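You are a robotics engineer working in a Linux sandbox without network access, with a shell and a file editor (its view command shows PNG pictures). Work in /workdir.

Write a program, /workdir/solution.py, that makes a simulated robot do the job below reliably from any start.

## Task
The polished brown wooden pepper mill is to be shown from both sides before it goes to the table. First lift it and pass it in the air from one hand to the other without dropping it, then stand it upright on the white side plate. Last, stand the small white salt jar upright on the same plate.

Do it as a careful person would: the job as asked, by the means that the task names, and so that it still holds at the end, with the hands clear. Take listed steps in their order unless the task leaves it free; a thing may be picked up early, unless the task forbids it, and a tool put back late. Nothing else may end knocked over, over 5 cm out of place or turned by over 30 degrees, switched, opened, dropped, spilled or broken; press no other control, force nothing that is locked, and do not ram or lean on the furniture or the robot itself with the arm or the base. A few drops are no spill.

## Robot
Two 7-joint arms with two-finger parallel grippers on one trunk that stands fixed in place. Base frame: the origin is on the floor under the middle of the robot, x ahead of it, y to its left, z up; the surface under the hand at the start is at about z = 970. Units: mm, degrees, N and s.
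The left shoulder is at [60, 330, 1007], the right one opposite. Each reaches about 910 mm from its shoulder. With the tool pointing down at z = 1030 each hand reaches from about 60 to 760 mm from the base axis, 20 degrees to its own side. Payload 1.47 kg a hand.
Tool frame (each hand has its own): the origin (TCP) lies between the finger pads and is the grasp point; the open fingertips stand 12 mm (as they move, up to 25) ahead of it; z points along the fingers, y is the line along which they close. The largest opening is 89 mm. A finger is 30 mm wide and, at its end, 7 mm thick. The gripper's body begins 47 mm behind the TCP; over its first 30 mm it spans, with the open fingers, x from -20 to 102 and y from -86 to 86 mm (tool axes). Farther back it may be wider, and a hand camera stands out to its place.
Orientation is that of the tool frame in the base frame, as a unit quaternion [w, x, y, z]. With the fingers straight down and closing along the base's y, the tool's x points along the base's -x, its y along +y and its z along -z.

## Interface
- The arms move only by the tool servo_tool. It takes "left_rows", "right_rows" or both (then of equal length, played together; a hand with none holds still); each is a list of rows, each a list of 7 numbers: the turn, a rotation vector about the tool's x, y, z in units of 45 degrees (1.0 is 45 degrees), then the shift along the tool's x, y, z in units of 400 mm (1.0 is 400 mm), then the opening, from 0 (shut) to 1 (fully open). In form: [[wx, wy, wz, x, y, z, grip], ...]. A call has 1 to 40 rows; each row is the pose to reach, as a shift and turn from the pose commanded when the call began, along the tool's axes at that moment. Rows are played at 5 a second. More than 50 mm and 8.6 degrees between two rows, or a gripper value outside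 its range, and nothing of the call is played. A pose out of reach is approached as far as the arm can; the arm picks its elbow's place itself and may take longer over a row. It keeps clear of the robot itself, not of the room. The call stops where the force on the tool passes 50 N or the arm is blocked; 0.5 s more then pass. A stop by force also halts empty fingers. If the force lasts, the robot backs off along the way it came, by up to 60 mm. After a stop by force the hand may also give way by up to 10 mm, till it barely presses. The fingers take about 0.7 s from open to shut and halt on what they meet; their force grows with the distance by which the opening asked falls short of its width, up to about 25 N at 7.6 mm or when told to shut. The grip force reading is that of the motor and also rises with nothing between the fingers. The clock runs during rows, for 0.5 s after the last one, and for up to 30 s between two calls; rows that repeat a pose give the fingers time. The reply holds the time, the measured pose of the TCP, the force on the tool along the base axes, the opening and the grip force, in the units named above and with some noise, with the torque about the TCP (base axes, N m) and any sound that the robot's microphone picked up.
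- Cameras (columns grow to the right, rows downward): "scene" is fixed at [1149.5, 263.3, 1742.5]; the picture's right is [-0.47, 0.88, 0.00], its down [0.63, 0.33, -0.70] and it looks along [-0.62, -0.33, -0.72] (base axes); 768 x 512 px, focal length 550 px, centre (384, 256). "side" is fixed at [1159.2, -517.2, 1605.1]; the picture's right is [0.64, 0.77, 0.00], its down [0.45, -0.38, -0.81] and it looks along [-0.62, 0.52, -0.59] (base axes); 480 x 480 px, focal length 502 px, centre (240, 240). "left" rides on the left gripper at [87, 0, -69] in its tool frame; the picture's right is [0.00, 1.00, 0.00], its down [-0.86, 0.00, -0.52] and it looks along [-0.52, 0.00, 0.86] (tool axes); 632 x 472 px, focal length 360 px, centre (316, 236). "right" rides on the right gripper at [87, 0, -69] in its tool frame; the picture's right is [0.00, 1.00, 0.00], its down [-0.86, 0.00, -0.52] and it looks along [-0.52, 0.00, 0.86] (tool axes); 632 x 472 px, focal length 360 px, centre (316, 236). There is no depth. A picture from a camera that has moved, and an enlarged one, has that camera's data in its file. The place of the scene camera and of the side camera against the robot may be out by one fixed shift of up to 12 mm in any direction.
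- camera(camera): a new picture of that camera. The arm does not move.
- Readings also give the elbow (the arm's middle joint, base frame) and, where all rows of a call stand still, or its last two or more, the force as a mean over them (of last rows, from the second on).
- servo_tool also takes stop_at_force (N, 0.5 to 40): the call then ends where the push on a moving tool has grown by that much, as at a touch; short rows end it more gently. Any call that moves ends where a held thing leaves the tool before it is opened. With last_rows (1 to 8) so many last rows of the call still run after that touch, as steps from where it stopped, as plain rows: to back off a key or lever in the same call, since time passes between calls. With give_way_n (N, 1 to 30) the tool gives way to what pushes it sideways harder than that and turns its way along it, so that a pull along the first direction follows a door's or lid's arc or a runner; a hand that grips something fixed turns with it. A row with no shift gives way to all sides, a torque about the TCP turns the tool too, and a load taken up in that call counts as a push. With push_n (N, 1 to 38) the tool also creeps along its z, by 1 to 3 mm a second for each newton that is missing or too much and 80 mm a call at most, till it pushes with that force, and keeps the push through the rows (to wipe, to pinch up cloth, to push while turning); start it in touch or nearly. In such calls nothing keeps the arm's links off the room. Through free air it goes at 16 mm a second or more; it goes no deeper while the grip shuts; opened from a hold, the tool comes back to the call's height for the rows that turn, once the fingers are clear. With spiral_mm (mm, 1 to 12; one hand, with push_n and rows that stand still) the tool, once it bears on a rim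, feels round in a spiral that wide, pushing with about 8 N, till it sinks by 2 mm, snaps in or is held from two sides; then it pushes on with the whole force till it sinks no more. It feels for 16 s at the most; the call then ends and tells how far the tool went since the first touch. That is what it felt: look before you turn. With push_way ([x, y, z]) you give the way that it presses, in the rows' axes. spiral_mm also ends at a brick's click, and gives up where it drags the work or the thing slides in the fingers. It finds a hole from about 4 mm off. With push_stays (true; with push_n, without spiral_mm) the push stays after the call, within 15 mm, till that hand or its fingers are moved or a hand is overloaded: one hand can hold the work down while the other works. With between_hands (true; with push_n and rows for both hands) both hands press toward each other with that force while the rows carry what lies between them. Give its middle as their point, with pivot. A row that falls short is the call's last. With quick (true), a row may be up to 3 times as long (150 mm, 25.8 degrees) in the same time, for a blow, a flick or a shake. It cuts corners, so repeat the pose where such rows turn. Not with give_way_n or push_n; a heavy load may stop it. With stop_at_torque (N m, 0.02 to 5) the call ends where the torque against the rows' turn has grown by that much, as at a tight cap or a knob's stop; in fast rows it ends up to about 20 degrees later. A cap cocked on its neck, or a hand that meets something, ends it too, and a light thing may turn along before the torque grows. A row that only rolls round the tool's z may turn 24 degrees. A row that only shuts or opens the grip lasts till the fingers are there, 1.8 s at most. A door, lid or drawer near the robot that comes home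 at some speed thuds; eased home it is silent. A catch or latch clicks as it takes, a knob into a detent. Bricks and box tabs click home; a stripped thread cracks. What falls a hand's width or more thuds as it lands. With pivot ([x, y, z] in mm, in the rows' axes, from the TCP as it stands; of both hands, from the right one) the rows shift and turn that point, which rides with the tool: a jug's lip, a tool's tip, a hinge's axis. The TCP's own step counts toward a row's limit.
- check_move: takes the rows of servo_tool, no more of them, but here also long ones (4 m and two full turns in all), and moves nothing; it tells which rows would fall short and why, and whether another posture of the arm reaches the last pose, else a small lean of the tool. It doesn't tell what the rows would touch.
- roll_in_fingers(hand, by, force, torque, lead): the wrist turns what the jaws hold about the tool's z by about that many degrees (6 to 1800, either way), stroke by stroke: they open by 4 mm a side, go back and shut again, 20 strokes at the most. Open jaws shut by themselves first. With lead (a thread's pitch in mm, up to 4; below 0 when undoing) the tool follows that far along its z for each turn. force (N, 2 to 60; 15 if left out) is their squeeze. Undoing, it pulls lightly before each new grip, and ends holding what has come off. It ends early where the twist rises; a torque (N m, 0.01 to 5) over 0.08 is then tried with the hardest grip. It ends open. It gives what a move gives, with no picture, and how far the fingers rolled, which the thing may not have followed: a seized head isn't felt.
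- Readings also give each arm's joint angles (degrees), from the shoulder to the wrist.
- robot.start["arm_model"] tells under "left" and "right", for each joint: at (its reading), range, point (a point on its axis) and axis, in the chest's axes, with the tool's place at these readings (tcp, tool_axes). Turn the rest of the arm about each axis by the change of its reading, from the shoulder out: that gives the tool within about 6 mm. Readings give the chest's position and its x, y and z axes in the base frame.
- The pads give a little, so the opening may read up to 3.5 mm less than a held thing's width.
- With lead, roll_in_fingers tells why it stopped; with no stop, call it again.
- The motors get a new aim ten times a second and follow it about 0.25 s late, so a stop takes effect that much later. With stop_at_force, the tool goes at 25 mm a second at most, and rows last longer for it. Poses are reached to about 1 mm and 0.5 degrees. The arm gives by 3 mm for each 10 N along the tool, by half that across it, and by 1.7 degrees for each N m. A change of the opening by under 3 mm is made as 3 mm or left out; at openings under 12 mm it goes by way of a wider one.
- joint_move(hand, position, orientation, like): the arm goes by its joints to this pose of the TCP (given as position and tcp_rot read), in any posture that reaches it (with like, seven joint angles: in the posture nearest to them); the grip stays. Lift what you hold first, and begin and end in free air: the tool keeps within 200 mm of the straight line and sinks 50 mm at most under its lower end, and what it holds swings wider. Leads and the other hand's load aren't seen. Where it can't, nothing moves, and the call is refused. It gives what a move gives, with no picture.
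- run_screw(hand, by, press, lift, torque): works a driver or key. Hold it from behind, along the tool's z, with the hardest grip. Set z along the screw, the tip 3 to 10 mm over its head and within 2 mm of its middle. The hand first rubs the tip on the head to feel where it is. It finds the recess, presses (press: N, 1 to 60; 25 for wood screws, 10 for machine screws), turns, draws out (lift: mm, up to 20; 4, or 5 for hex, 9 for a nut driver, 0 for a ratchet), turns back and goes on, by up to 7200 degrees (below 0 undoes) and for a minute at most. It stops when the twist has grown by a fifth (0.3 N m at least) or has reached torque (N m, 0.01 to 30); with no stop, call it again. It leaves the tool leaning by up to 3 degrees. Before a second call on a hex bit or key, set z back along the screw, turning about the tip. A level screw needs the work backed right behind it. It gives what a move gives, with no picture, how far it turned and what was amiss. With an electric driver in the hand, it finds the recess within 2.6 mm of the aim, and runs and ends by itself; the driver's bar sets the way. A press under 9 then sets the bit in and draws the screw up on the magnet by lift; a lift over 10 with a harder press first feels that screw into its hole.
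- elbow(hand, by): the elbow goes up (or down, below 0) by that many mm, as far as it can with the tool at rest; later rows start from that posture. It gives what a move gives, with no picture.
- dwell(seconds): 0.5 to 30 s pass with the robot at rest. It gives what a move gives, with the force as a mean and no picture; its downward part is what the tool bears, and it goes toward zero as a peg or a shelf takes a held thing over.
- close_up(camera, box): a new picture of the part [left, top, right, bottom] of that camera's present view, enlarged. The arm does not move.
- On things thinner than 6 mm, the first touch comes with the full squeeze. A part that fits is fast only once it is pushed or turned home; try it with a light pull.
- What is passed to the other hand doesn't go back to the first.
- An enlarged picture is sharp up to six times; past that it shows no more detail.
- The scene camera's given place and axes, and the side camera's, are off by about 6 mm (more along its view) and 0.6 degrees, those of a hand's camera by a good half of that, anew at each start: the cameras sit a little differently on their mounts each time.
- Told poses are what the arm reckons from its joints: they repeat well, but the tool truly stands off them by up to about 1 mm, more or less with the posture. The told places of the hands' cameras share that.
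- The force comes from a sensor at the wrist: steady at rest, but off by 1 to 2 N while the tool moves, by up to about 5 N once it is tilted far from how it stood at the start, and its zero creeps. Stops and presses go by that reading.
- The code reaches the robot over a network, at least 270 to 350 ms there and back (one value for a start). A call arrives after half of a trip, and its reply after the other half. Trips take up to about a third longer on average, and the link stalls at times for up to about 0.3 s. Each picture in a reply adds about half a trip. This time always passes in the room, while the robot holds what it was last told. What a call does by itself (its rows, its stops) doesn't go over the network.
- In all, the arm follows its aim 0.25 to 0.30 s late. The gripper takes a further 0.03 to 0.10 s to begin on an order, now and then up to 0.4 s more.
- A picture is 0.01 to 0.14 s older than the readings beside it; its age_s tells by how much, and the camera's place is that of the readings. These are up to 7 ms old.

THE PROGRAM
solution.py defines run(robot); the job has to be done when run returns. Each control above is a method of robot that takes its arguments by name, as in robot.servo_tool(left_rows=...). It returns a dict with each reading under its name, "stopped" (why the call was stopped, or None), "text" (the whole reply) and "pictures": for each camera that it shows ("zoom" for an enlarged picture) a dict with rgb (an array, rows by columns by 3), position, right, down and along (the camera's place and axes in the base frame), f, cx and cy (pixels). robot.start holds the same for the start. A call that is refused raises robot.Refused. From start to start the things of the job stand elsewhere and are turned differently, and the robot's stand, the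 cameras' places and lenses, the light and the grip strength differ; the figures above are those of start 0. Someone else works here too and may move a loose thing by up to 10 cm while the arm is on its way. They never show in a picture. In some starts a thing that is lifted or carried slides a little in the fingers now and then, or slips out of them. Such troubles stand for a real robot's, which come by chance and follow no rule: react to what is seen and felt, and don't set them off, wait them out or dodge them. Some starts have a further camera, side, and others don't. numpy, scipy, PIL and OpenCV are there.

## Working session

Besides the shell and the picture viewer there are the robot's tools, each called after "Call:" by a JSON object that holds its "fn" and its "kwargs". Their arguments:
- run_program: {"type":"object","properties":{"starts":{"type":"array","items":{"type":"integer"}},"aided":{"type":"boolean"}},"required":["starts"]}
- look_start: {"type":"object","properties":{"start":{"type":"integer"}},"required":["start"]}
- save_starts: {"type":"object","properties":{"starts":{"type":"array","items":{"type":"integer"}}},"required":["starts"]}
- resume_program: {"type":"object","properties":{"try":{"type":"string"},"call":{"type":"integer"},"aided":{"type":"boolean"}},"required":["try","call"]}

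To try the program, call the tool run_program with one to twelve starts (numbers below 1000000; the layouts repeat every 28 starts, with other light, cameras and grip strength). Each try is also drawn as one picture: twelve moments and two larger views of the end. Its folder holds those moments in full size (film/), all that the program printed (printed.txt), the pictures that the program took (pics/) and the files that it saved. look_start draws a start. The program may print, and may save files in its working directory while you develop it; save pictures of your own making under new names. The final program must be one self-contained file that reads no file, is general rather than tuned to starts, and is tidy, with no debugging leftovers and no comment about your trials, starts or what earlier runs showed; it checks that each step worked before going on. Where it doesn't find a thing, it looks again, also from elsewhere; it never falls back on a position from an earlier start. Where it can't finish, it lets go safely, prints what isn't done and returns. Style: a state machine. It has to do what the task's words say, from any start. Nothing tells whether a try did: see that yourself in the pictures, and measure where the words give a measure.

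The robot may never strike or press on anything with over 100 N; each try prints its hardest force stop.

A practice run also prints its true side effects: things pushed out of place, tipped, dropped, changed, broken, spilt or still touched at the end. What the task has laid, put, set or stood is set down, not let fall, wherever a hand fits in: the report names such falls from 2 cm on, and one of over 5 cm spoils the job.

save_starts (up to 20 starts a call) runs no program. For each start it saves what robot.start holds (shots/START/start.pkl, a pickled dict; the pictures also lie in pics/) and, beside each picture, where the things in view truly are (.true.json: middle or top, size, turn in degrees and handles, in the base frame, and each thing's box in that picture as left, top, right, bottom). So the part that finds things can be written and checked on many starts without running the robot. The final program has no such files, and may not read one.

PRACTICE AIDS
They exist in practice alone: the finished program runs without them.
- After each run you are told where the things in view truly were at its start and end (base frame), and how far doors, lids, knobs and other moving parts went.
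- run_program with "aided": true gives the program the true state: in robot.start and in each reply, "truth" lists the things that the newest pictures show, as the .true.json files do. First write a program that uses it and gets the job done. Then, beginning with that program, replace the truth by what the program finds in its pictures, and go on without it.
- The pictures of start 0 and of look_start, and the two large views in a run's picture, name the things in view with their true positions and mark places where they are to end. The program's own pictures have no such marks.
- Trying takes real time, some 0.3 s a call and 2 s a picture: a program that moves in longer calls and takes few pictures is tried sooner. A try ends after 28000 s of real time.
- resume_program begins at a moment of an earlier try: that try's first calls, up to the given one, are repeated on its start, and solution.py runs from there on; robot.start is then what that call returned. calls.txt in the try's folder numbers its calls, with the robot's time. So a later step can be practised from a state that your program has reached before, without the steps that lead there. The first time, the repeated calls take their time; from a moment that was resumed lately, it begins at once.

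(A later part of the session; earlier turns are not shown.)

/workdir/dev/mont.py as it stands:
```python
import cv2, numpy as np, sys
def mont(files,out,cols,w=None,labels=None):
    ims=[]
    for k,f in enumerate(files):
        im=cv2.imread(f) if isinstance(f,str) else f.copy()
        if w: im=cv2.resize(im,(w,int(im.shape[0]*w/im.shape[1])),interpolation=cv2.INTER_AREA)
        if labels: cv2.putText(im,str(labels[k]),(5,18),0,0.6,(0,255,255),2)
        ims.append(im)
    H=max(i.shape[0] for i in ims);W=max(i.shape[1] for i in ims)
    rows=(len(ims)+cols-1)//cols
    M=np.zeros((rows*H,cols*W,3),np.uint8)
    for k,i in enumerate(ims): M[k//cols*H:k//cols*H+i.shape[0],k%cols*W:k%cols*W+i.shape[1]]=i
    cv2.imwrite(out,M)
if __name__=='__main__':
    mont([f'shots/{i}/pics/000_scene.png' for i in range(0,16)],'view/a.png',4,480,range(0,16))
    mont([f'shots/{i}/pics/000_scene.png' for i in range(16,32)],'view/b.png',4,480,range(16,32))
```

View /workdir/view/a.png

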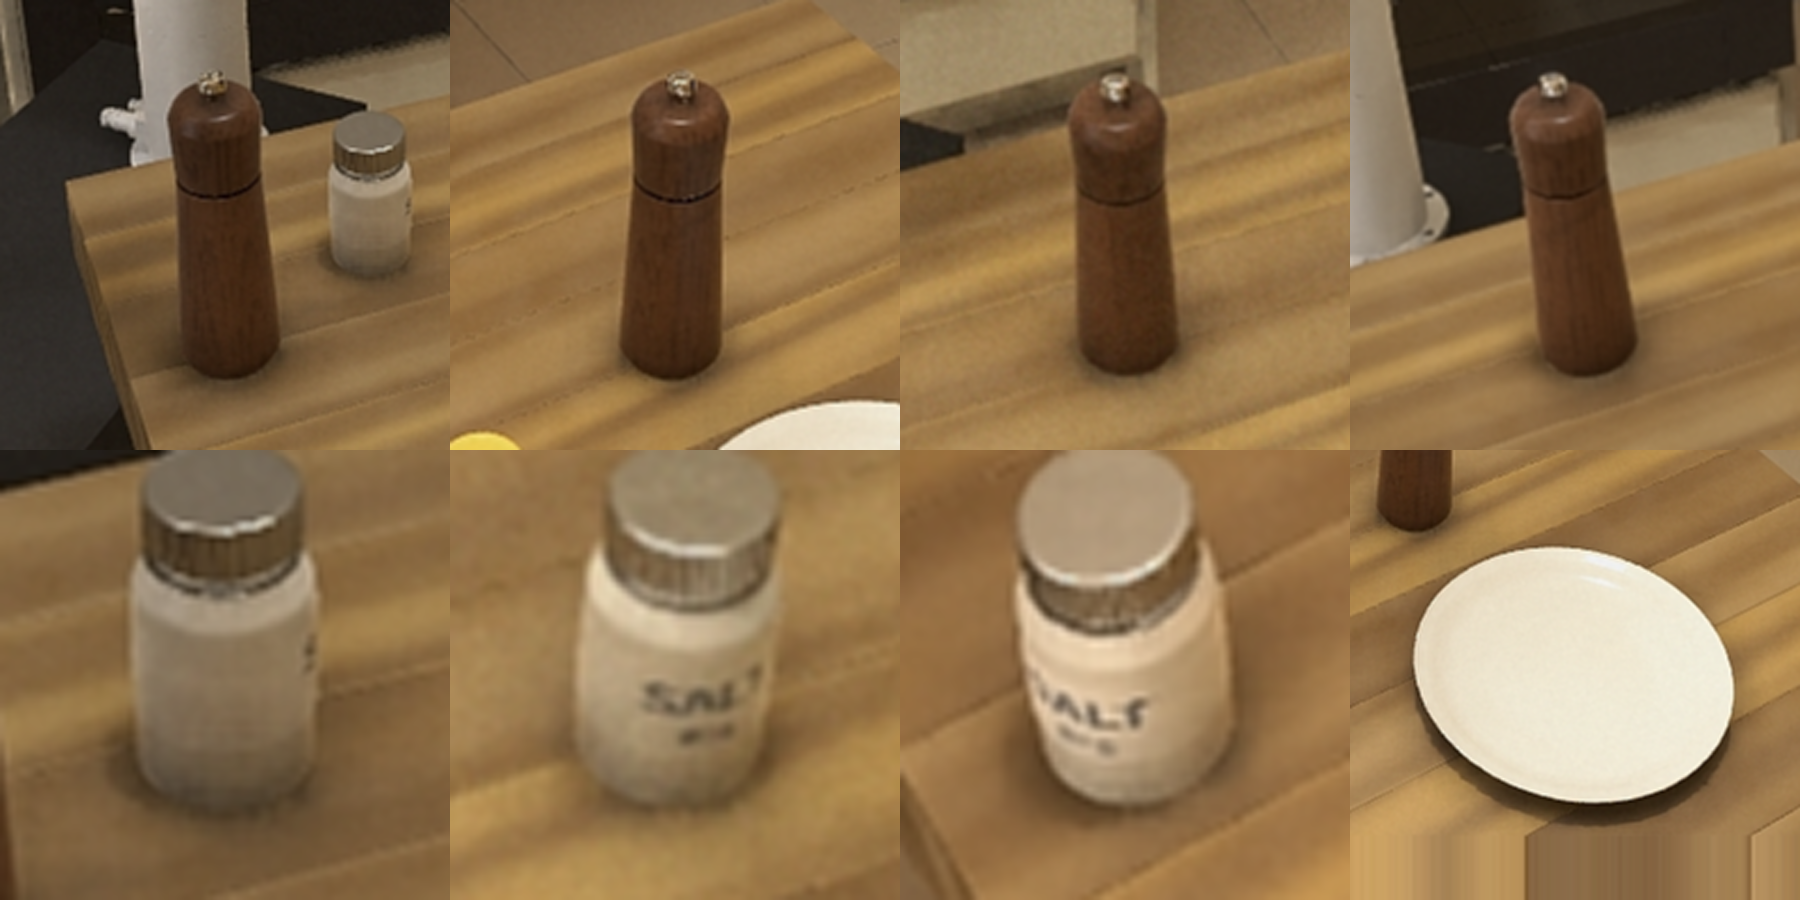

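View /workdir/view/b.png

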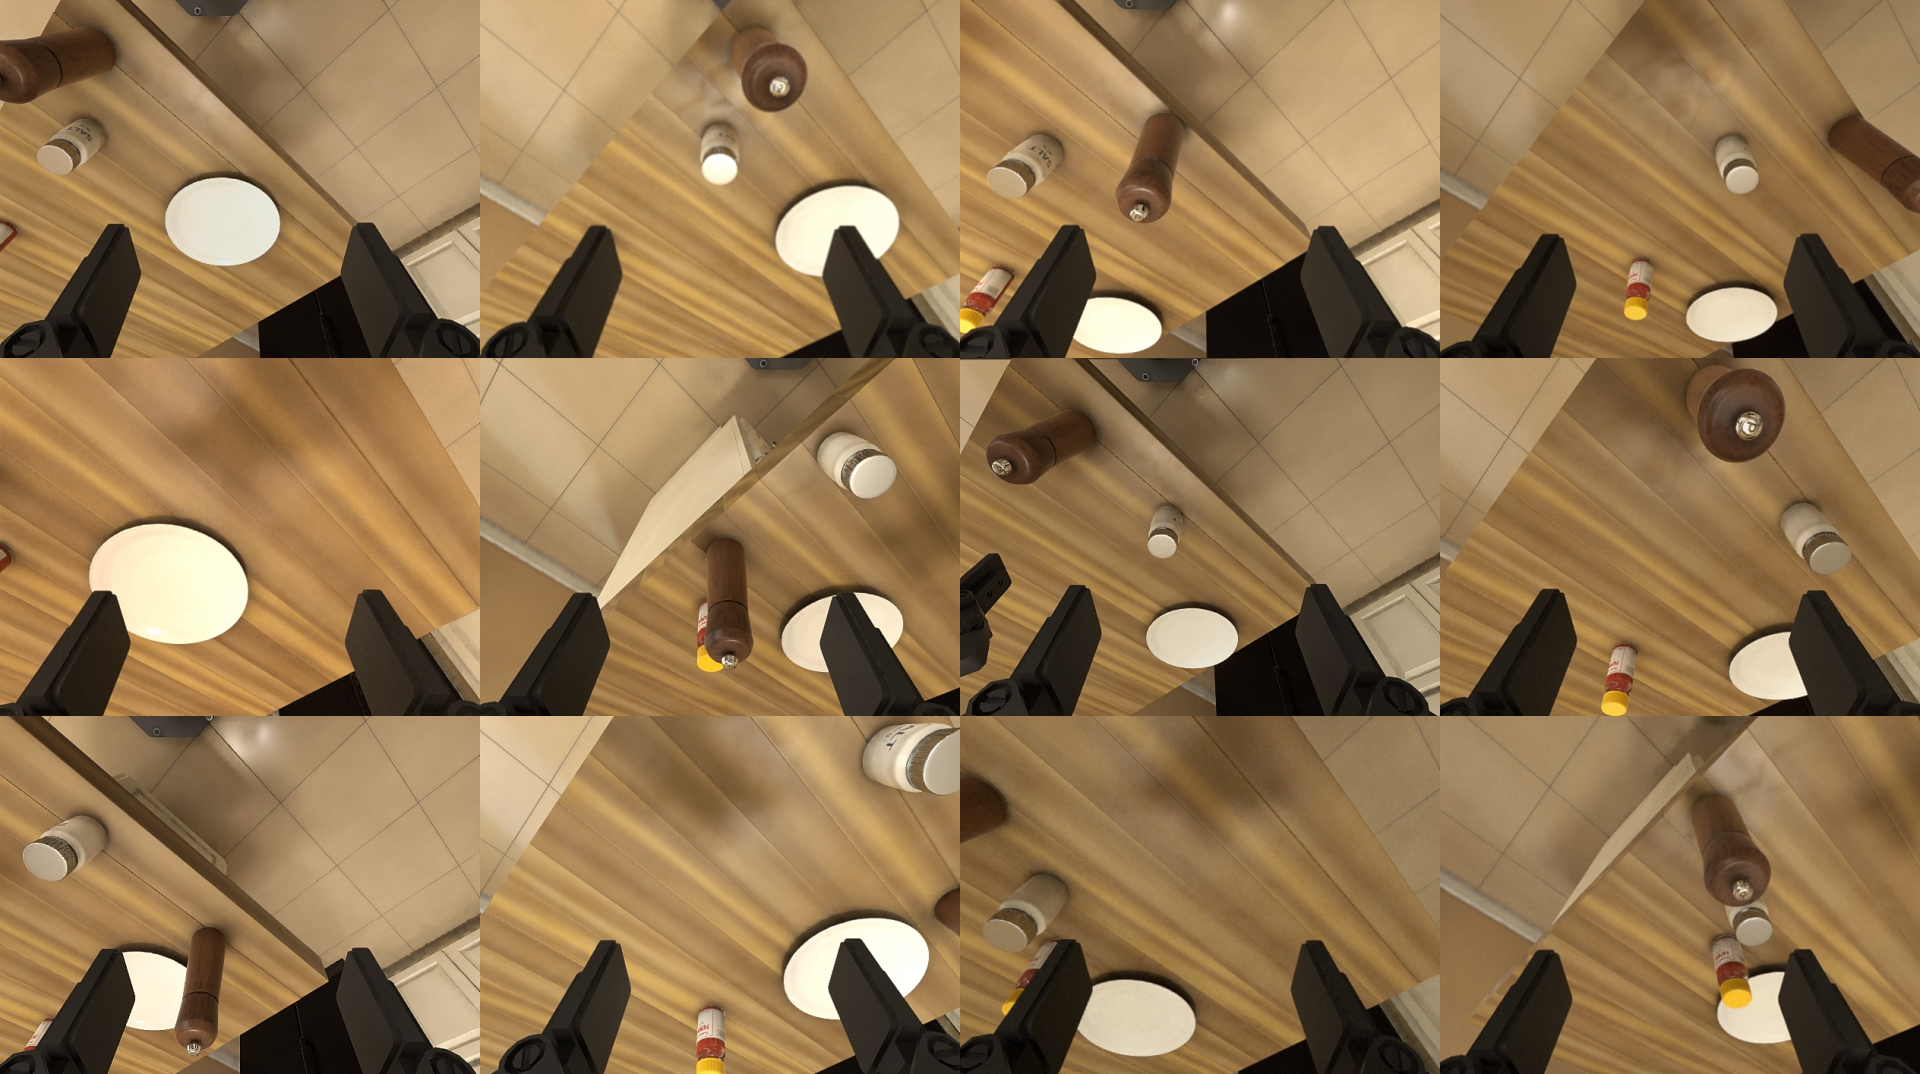

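```bash
cd /workdir; cat > dev/base.py <<'E'
import numpy as np, pickle, time, cv2
from scipy.spatial.transform import Rotation as Rot
np.set_printoptions(precision=1, suppress=True, linewidth=200)

def frame(az, pitch, roll=0.0):
    a, p = np.radians([az, pitch])
    z = np.array([np.cos(a)*np.cos(p), np.sin(a)*np.cos(p), -np.sin(p)])
    x = np.array([np.cos(a)*np.sin(p), np.sin(a)*np.sin(p), np.cos(p)])
    R = np.column_stack([x, np.cross(z, x), z])
    return R @ Rot.from_euler('z', roll, degrees=True).as_matrix()

class Rig:
    def __init__(s, robot):
        s.robot = robot; s.r = robot.start; s.grip = {'left':1.0,'right':1.0}; s.log=[]
    def pose(s, h):
        w,x,y,z = s.r[h+'_tcp_rot']
        return np.array(s.r[h+'_position'],float), Rot.from_quat([x,y,z,w]).as_matrix()
    def rows(s, h, way, step=40, turn=7.5, grip=None):
        p0,R0 = s.pose(h); out=[]; pa,Ra=p0,R0
        g = s.grip[h] if grip is None else grip
        for p,R in way:
            p=np.array(p,float)
            rv = Rot.from_matrix(Ra.T@R).as_rotvec()
            n = int(max(1,np.ceil(np.linalg.norm(p-pa)/step),np.ceil(np.degrees(np.linalg.norm(rv))/turn)))
            for k in range(1,n+1):
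                Rk = Ra@Rot.from_rotvec(rv*k/n).as_matrix(); pk = pa+(p-pa)*k/n
                out.append([float(v) for v in np.r_[np.degrees(Rot.from_matrix(R0.T@Rk).as_rotvec())/45, R0.T@(pk-p0)/400, g]])
            pa,Ra=p,R
        return out
    def took(s,r,tag,h=None):
        s.r = {**s.r, **r}
        s.log.append((tag,{k:v for k,v in r.items()}))
        for h in ([h] if h else ['left','right']):
            print(tag,h,'t',r.get('time_s'),'p',r.get(h+'_position'),'q',r.get(h+'_joint angles'),'F',r.get(h+'_force'),'M',r.get(h+'_moment'),'w',r.get(h+'_grip_width'),r.get(h+'_grasp_force'),'stop',r.get('stopped'), list(r.get('pictures',{})))
        return r
    def go(s,h,*way,step=40,turn=7.5,grip=None,**kw):
        rows=s.rows(h,way,step,turn,grip)
        if grip is not None: s.grip[h]=grip
        return s.took(s.robot.servo_tool(**{h+'_rows':rows},**kw),'go',h)
    def jaw(s,h,g,n=2):
        s.grip[h]=g
        return s.took(s.robot.servo_tool(**{h+'_rows':[[0,0,0,0,0,0,g]]*n}),'jaw',h)
    def jm(s,h,p,R,like=None):
        x,y,z,w=Rot.from_matrix(R).as_quat()
        kw={} if like is None else {'like':[float(v) for v in like]}
        try:
            return s.took(s.robot.joint_move(hand=h,position=[float(v) for v in p],orientation=[float(w),float(x),float(y),float(z)],**kw),'jm',h)
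        except s.robot.Refused as e: print('REFUSED',e)
    def check(s,h,*way):
        r=s.robot.check_move(**{h+'_rows':s.rows(h,way)})
        print('CHECK',r); return r
    def shot(s,c):
        r=s.robot.camera(camera=c); s.log.append(('cam',{**s.r,**r})); return r['pictures'][c]
    def zoom(s,c,p,half):
        pic=s.robot.start['pictures'][c] if c in('scene','side') else s.shot(c)
        d=np.array(p)-pic['position']; z=d@pic['along']
        u,v=pic['cx']+pic['f']*(d@pic['right'])/z, pic['cy']+pic['f']*(d@pic['down'])/z
        k=half*pic['f']/z; H,W=pic['rgb'].shape[:2]
        box=[int(max(0,u-k)),int(max(0,v-k)),int(min(W,u+k)),int(min(H,v+k))]
        try:
            r=s.robot.close_up(camera=c,box=box); s.log.append(('zoom',{**s.r,**r})); return r['pictures']['zoom']
        except s.robot.Refused as e: print('REFUSED',e)
    def save(s): pickle.dump(s.log,open('log.pkl','wb'))
E
cat > dev/e1.py <<'E'
def run(robot):
    g=Rig(robot); t0=time.time()
    T={t['name']:t for t in robot.start['truth']}; print(T)
    try:
        pl,Rl=g.pose('left'); pr,Rr=g.pose('right')
        r=g.go('left',([350,330,1330],Rl)); print(r['text']); print(r.keys())
        g.check('right',([500,-330,1300],frame(0,90,150)),([500,-330,1300],frame(0,90,0)))
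        g.check('right',([1500,-330,1300],Rr))
        g.jm('right',[550,-330,1300],frame(0,60),like=[0,0,0,90,0,60,0])
        print('wall',time.time()-t0)
        g.zoom('scene',T['pepper mill']['centre'],110)
        g.zoom('side',T['pepper mill']['centre'],110)
        g.zoom('side',T['salt jar']['centre'],70)
        g.zoom('side',T['side plate']['centre'],120)
        g.zoom('scene',T['side plate']['centre'],120)
        g.go('right',([680,-150,1230],frame(45,20)))
        p,R=g.pose('right')
        g.zoom('side',p-R[:,2]*120,220); g.zoom('scene',p-R[:,2]*120,220)
        g.go('right',([680,-150,1230],frame(45,20,90)))
        g.zoom('side',p-R[:,2]*120,220); g.zoom('scene',p-R[:,2]*120,220)
        g.go('right',([680,-150,1230],frame(45,20,0)))
        g.jaw('right',0.55)
        g.zoom('side',p-R[:,2]*60,130); g.zoom('scene',p-R[:,2]*60,130)
        print('wall',time.time()-t0)
    finally: g.save()
E
cat dev/base.py dev/e1.py > solution.py
```

```text
(no output)
```

Call:
{"fn": "run_program", "kwargs": {"starts": [0], "aided": true}}

```text
start 0: the program ran to its end; ended at 24 s after 19 calls; force stops 0; side effects: none; picture: runs/003_start0/film.png
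truly, at the start (base frame, mm): pepper mill middle [440.0, 9.0, 1060.0], turned -51.0 degrees; side plate middle [838.0, -118.0, 980.0], turned 134.0 degrees; salt jar middle [703.0, 170.0, 1013.0], turned 52.0 degrees
truly, at the end (base frame, mm): pepper mill middle [440.0, 9.0, 1060.0], turned -51.0 degrees; side plate middle [838.0, -118.0, 980.0], turned 134.0 degrees; salt jar middle [703.0, 170.0, 1013.0], turned 52.0 degrees; lid middle [750.0, -283.0, 1064.0], turned -45.0 degrees; spice jar middle [750.0, -283.0, 1020.0], turned -45.0 degrees; lid middle [703.0, 170.0, 1051.0], turned 52.0 degrees
19, 20, 21, 22, 23, 24, 25, 26, 27, 28 (row 8: joint 7 at its end (1 is at the shoulder); short by 31.0 mm and 3.0 degrees; no clear posture reaches the last pose from here; it does with the tool turned by [0.0, -15.0, 0.0] degrees about the base axes)', 'truth': [{'name': 'pepper mill', 'centre': [440.0, 9.0, 1060.0], 'size': [56.0, 56.0, 180.0], 'yaw': -51.0, 'tilt': 0, 'foot_top_z': [970.0, 1150.0]}, {'name': 'side plate', 'centre': [838.0, -118.0, 980.0], 'size': [200.0, 197.0, 20.0], 'yaw': 134.0, 'tilt': 0, 'foot_top_z': [970.0, 990.0]}, {'name': 'salt jar', 'centre': [703.0, 170.0, 1013.0], 'size': [48.0, 48.0, 86.0], 'yaw': 52.0, 'tilt': 0, 'foot_top_z': [970.0, 1056.0]}], 'pictures': {}}
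CHECK {'stopped': None, 'text': 'right hand would fall short: row 5, 6, 7, 8, 9, 10, 11, 12, 13, 14, 15, 16, 17, 18, 19, 20, 21, 22, 23, 24, 25, 26, 27, 28, 29, 30, 31 (row 5: the arm is stretched; short by 29.0 mm and 0.0 degrees; no clear posture reaches the last pose from here)', 'right hand would fall short': 'row 5, 6, 7, 8, 9, 10, 11, 12, 13, 14, 15, 16, 17, 18, 19, 20, 21, 22, 23, 24, 25, 26, 27, 28, 29, 30, 31 (row 5: the arm is stretched; short by 29.0 mm and 0.0 degrees; no clear posture reaches the last pose from here)', 'truth': [{'name': 'pepper mill', 'centre': [440.0, 9.0, 1060.0], 'size': [56.0, 56.0, 180.0], 'yaw': -51.0, 'tilt': 0, 'foot_top_z': [970.0, 1150.0]}, {'name': 'side plate', 'centre': [838.0, -118.0, 980.0], 'size': [200.0, 197.0, 20.0], 'yaw': 134.0, 'tilt': 0, 'foot_top_z': [970.0, 990.0]}, {'name': 'salt jar', 'centre': [703.0, 170.0, 1013.0], 'size': [48.0, 48.0, 86.0], 'yaw': 52.0, 'tilt': 0, 'foot_top_z': [970.0, 1056.0]}], 'pictures': {}}
jm right t 6.3 p [549.6, -330.3, 1300.3] q [4.1, -11.3, -3.4, 84.7, -1.0, 76.6, 0.6] F [-0.2, 0.1, 0.2] M [0.0, 0.0, -0.01] w 88.9 0.0 stop None []
wall 6.0649003982543945
go right t 11.9 p [680.5, -149.3, 1229.8] q [18.9, 0.5, -9.4, 101.4, 72.2, 34.8, -82.3] F [-0.2, 0.7, 0.0] M [-0.02, 0.0, -0.1] w 88.9 0.1 stop None []
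go right t 16.6 p [680.5, -150.7, 1229.6] q [18.2, 0.5, -9.0, 101.5, 72.9, 35.4, 7.2] F [0.0, 0.4, 0.0] M [0.0, 0.02, -0.05] w 88.9 0.0 stop None []
go right t 21.2 p [679.4, -149.2, 1231.3] q [17.5, 0.4, -8.1, 101.3, 71.5, 35.2, -81.9] F [-0.3, 0.3, 0.3] M [-0.01, 0.02, -0.09] w 88.9 0.1 stop None []
jaw right t 23.0 p [679.7, -150.0, 1230.0] q [17.5, 0.4, -8.1, 101.4, 71.6, 35.3, -82.0] F [0.1, 0.6, 0.4] M [-0.05, 0.06, -0.06] w 48.6 0.1 stop None []
wall 29.353511810302734
```

```bash
cd /workdir; ls runs/003_start0 runs/003_start0/pics; cut -c1-420 runs/003_start0/printed.txt | head -30; cat runs/003_start0/calls.txt | cut -c1-200
cat > dev/zs.py <<'E'
import pickle,sys,cv2
sys.path.insert(0,'dev')
from mont import mont
L=pickle.load(open(sys.argv[1]+'/log.pkl','rb'))
Z=[r['pictures']['zoom'] for t,r in L if t=='zoom']
print([(z['rgb'].shape,z['f']) for z in Z])
mont([z['rgb'][...,::-1] for z in Z[:5]],'view/a.png',3,600)
mont([z['rgb'][...,::-1] for z in Z[5:]],'view/b.png',3,640)
E
python3 dev/zs.py runs/003_start0
```

```text
runs/003_start0:
calls.txt
film
film.png
log.pkl
pics
printed.txt
solution.py

runs/003_start0/pics:
000_left.json
000_left.png
000_right.json
000_right.png
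000_scene.json
000_scene.png
000_side.json
000_side.png
006_zoom.json
006_zoom.png
007_zoom.json
007_zoom.png
008_zoom.json
008_zoom.png
009_zoom.json
009_zoom.png
010_zoom.json
010_zoom.png
013_zoom.json
013_zoom.png
014_zoom.json
014_zoom.png
016_zoom.json
016_zoom.png
018_zoom.json
018_zoom.png
022_zoom.json
022_zoom.png
023_zoom.json
023_zoom.png
{'pepper mill': {'name': 'pepper mill', 'centre': [440.0, 9.0, 1060.0], 'size': [56.0, 56.0, 180.0], 'yaw': -51.0, 'tilt': 0, 'foot_top_z': [970.0, 1150.0]}, 'side plate': {'name': 'side plate', 'centre': [838.0, -118.0, 980.0], 'size': [200.0, 197.0, 20.0], 'yaw': 134.0, 'tilt': 0, 'foot_top_z': [970.0, 990.0]}, 'salt jar': {'name': 'salt jar', 'centre': [703.0, 170.0, 1013.0], 'size': [48.0, 48.0, 86.0], 'yaw': 52.
go left t 1.8 p [349.8, 330.3, 1330.2] q [40.8, -13.9, -27.6, 63.2, -8.0, 128.9, -171.2] F [-0.1, 0.1, 0.0] M [-0.02, -0.03, 0.01] w 88.9 0.0 stop None []
time_s: 1.8
left_position: [349.8, 330.3, 1330.2]
left_tcp_rot: [-0.001, 0.0, 1.0, -0.002]
left_force: [-0.1, 0.1, 0.0]
left_moment: [-0.02, -0.03, 0.01]
left_grip_width: 88.9
left_grasp_force: 0.0
left_joint angles: [40.8, -13.9, -27.6, 63.2, -8.0, 128.9, -171.2]
left_elbow: [57.1, 365.0, 1303.2]
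right_position: [292.2, -130.9, 1303.3]
right_tcp_rot: [0.0, -0.001, 1.0, 0.0]
right_force: [0.1, -0.1, 0.2]
right_moment: [0.01, 0.02, 0.0]
right_grip_width: 88.9
right_grasp_force: 0.1
right_joint angles: [42.1, -14.1, -1.0, 72.4, -0.3, 121.7, -139.1]
right_elbow: [45.1, -345.0, 1304.0]
left joints allow a turn about the tool's z of: [10.0, -360.0]
chest position: [-0.2, -0.0, 1007.1]
chest axes: [[1.0, 0.0, 0.0], [0.0, 1.0, 0.0], [0.0, 0.0, 1.0]]
dict_keys(['stopped', 'text', 'time_s', 'left_position', 'left_tcp_rot', 'left_force', 'left_moment', 'left_grip_width', 'left_grasp_force', 'left_joint angles', 'left_elbow', 'right_position', 'right_tcp_rot', 'right_force', 'right_moment', 'right_grip_width', 'right_grasp_force', 'right_joint angles', 'right_elbow', "left joints allow a turn about the tool's z of", 'chest position', 'chest axes', 'truth', 'pictures
CHECK {'stopped': None, 'text': 'right hand would fall short: row 8, 9, 10, 11, 12, 13, 14, 15, 16, 17, 18, 19, 20, 21, 22, 23, 24, 25, 26, 27, 28 (row 8: joint 7 at its end (1 is at the shoulder); short by 31.0 mm and 3.0 degrees; no clear posture reaches the last pose from here; it does with the tool turned by [0.0, -15.0, 0.0] degrees about the base axes)', 'right hand would fall short': 'row 8, 9, 10, 11, 12, 13,
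CHECK {'stopped': None, 'text': 'right hand would fall short: row 5, 6, 7, 8, 9, 10, 11, 12, 13, 14, 15, 16, 17, 18, 19, 20, 21, 22, 23, 24, 25, 26, 27, 28, 29, 30, 31 (row 5: the arm is stretched; short by 29.0 mm and 0.0 degrees; no clear posture reaches the last pose from here)', 'right hand would fall short': 'row 5, 6, 7, 8, 9, 10, 11, 12, 13, 14, 15, 16, 17, 18, 19, 20, 21, 22, 23, 24, 25, 26, 27, 28, 29, 30, 3
jm right t 6.3 p [549.6, -330.3, 1300.3] q [4.1, -11.3, -3.4, 84.7, -1.0, 76.6, 0.6] F [-0.2, 0.1, 0.2] M [0.0, 0.0, -0.01] w 88.9 0.0 stop None []
wall 6.0649003982543945
go right t 11.9 p [680.5, -149.3, 1229.8] q [18.9, 0.5, -9.4, 101.4, 72.2, 34.8, -82.3] F [-0.2, 0.7, 0.0] M [-0.02, 0.0, -0.1] w 88.9 0.1 stop None []
go right t 16.6 p [680.5, -150.7, 1229.6] q [18.2, 0.5, -9.0, 101.5, 72.9, 35.4, 7.2] F [0.0, 0.4, 0.0] M [0.0, 0.02, -0.05] w 88.9 0.0 stop None []
go right t 21.2 p [679.4, -149.2, 1231.3] q [17.5, 0.4, -8.1, 101.3, 71.5, 35.2, -81.9] F [-0.3, 0.3, 0.3] M [-0.01, 0.02, -0.09] w 88.9 0.1 stop None []
1 1.8 s servo_tool
2 2.2 s check_move
3 2.5 s check_move
4 6.3 s joint_move
5 6.7 s close_up
6 7.3 s close_up
7 7.8 s close_up
8 8.4 s close_up
9 8.9 s close_up
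10 11.9 s servo_tool
11 12.3 s close_up
12 12.8 s close_up
13 16.6 s servo_tool
14 16.9 s close_up
15 17.5 s close_up
16 21.2 s servo_tool
17 23.0 s servo_tool
18 23.4 s close_up
19 23.9 s close_up
[((512, 768, 3), 2348.8), ((480, 480, 3), 2271.2), ((480, 480, 3), 3390.8), ((480, 480, 3), 1553.2), ((512, 768, 3), 1842.2), ((480, 480, 3), 754.7), ((512, 768, 3), 1006.6), ((480, 480, 3), 754.7), ((512, 768, 3), 1006.6), ((480, 480, 3), 1287.4), ((512, 768, 3), 1601.4)]
```

View /workdir/view/a.png

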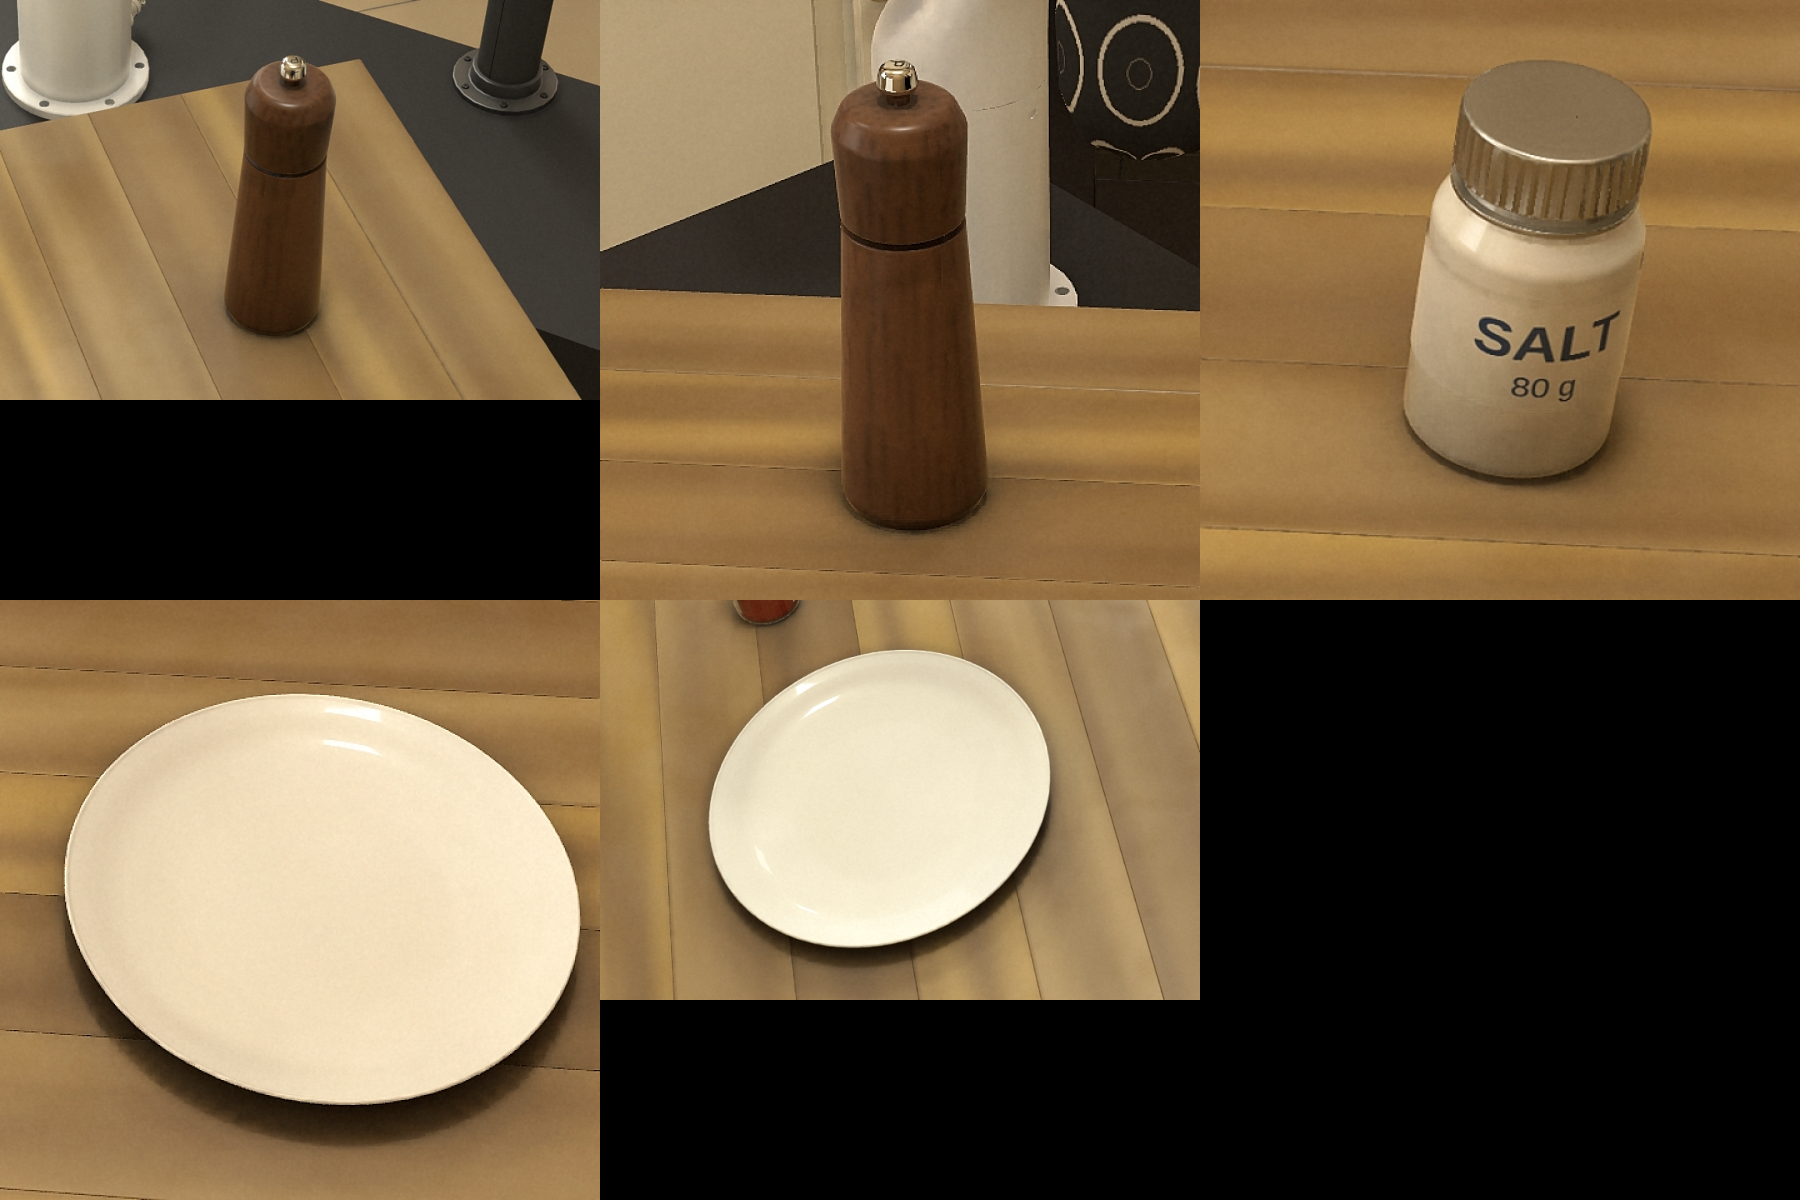

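View /workdir/view/b.png

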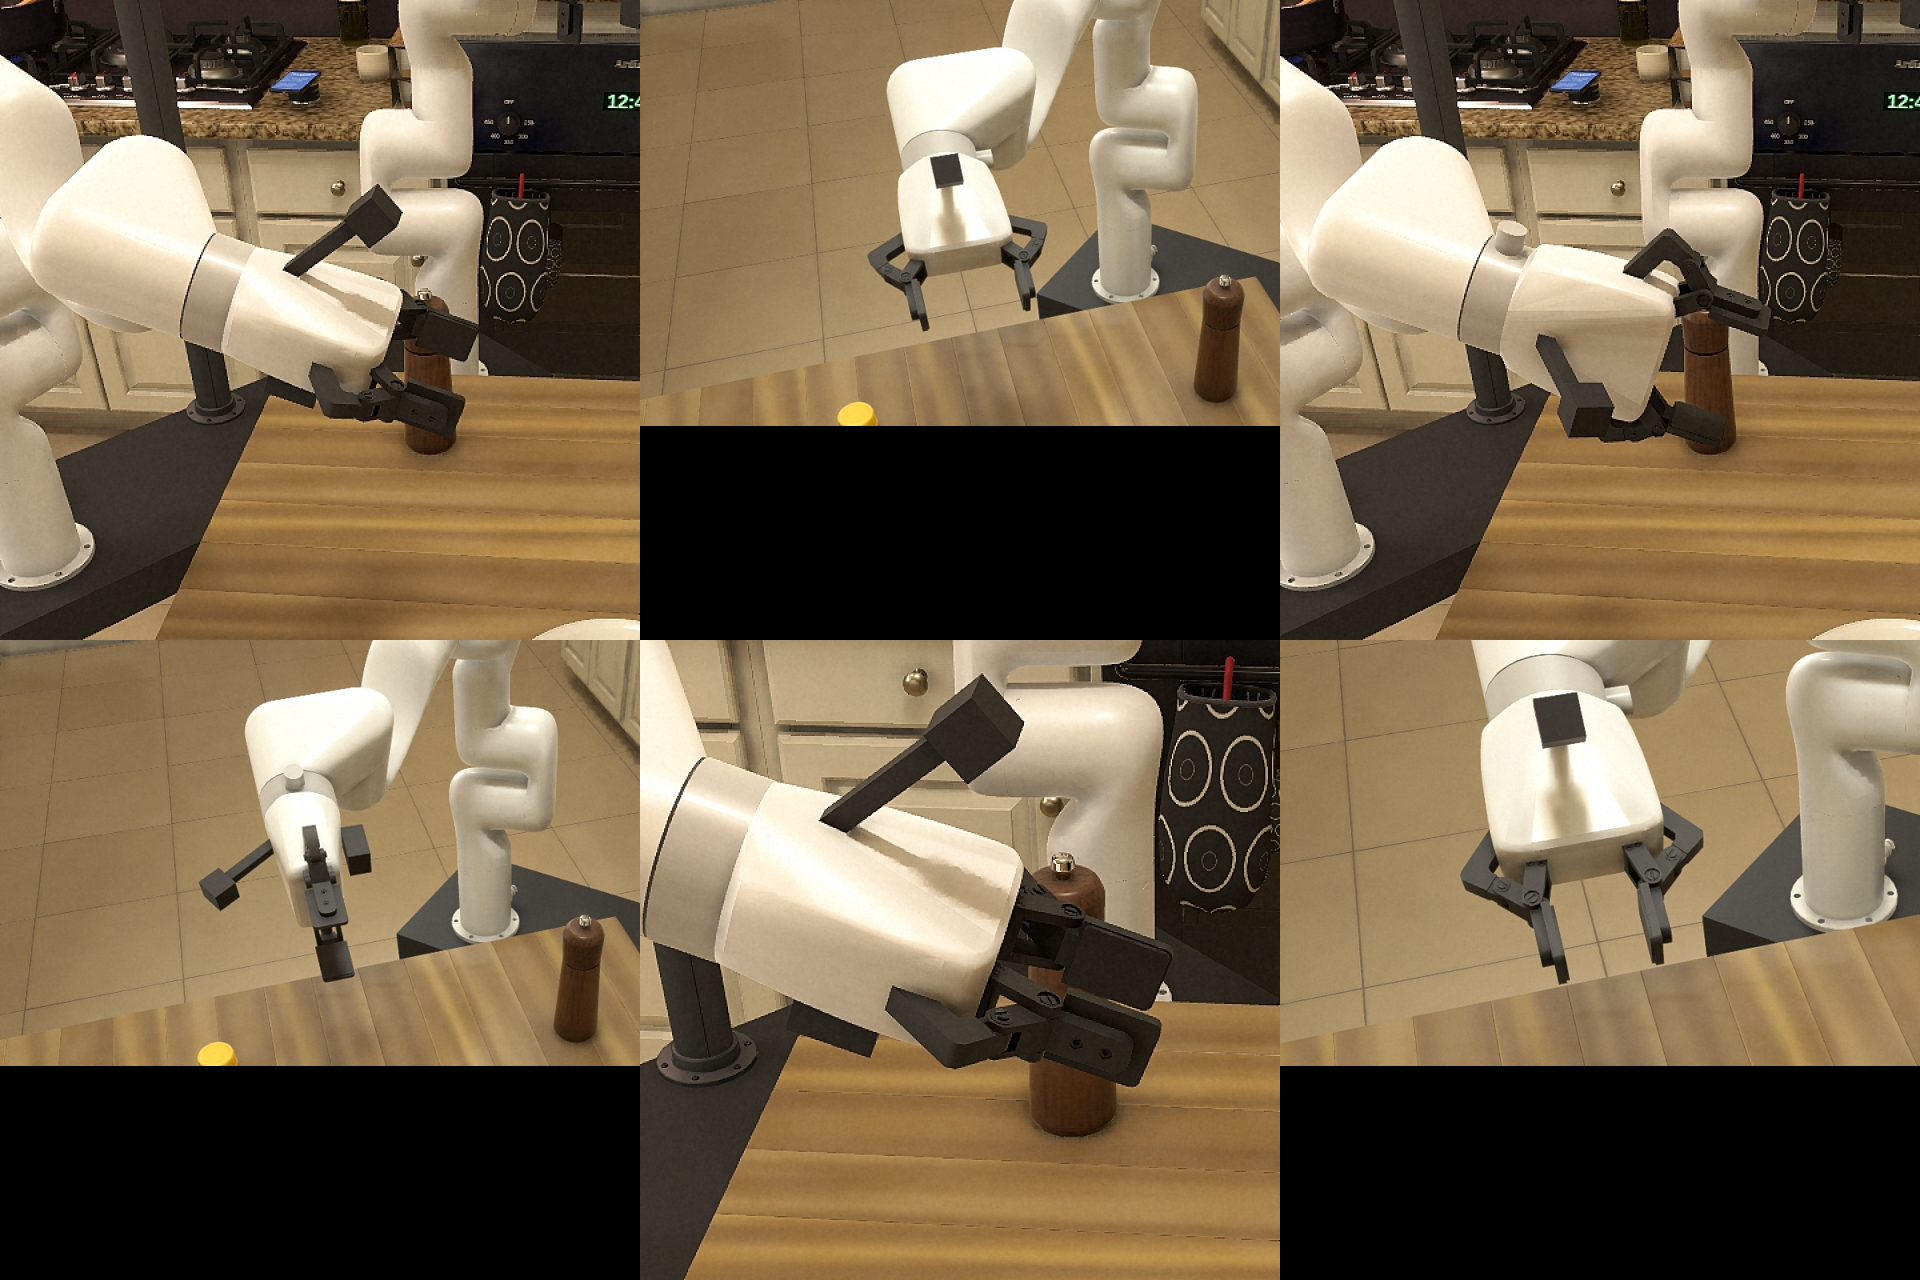

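```bash
cd /workdir; cat > dev/ov1.py <<'E'
import pickle,sys,cv2,numpy as np
sys.path.insert(0,'dev')
from mont import mont
from scipy.spatial.transform import Rotation as Rot
L=pickle.load(open('runs/003_start0/log.pkl','rb'))
Z=[r for t,r in L if t=='zoom']
def proj(pic,P):
    d=np.asarray(P)-pic['position']; z=d@pic['along']
    return np.stack([pic['cx']+pic['f']*(d@pic['right'])/z, pic['cy']+pic['f']*(d@pic['down'])/z],-1)
def ray(pic,u,v):
    d=pic['along']+(u-pic['cx'])/pic['f']*pic['right']+(v-pic['cy'])/pic['f']*pic['down']; return d/np.linalg.norm(d)
# resample the pictures onto tool planes
ims=[]
for k,plane in [(8,'xz'),(7,'yz'),(5,'xz'),(6,'yz'),(9,'xz'),(10,'yz')]:
    r=Z[k]; pic=r['pictures']['zoom']
    w,x,y,z=r['right_tcp_rot']; R=Rot.from_quat([x,y,z,w]).as_matrix(); p=np.array(r['right_position'])
    print(k,R.T@(pic['position']-p))
    s=2
    a,b=np.meshgrid(np.arange(-280,40,1/s),np.arange(130,-130,-1/s))
    P=np.stack([b,0*b,a] if plane=='xz' else [0*b,b,a],-1)@R.T+p
    uv=proj(pic,P).astype(np.float32)
    im=cv2.remap(pic['rgb'][...,::-1],uv[...,0]-.5,uv[...,1]-.5,cv2.INTER_CUBIC)
    for zz in range(-280,41,20): cv2.line(im,((zz+280)*s,0),((zz+280)*s,520),(0,255,0) if zz%100==0 else (90,140,90),1)
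    for xx in range(-120,121,20): cv2.line(im,(0,(130-xx)*s),(640,(130-xx)*s),(0,255,0) if xx%100==0 else (90,140,90),1)
    ims.append(im)
mont(ims,'view/a.png',3,labels=['xz','yz','xz','yz','xz','yz'])
E
python3 dev/ov1.py
```

```text
8 [  38.2955478  -692.93006668  415.69794769]
7 [ 596.64673034 -381.70160633  -52.84650315]
5 [378.95297116 599.08908191 -53.30204114]
6 [695.29513348  39.22606614 409.98419858]
9 [377.18327792 600.02003464 -56.25684751]
10 [696.24522962  43.59522707 409.30088737]
```

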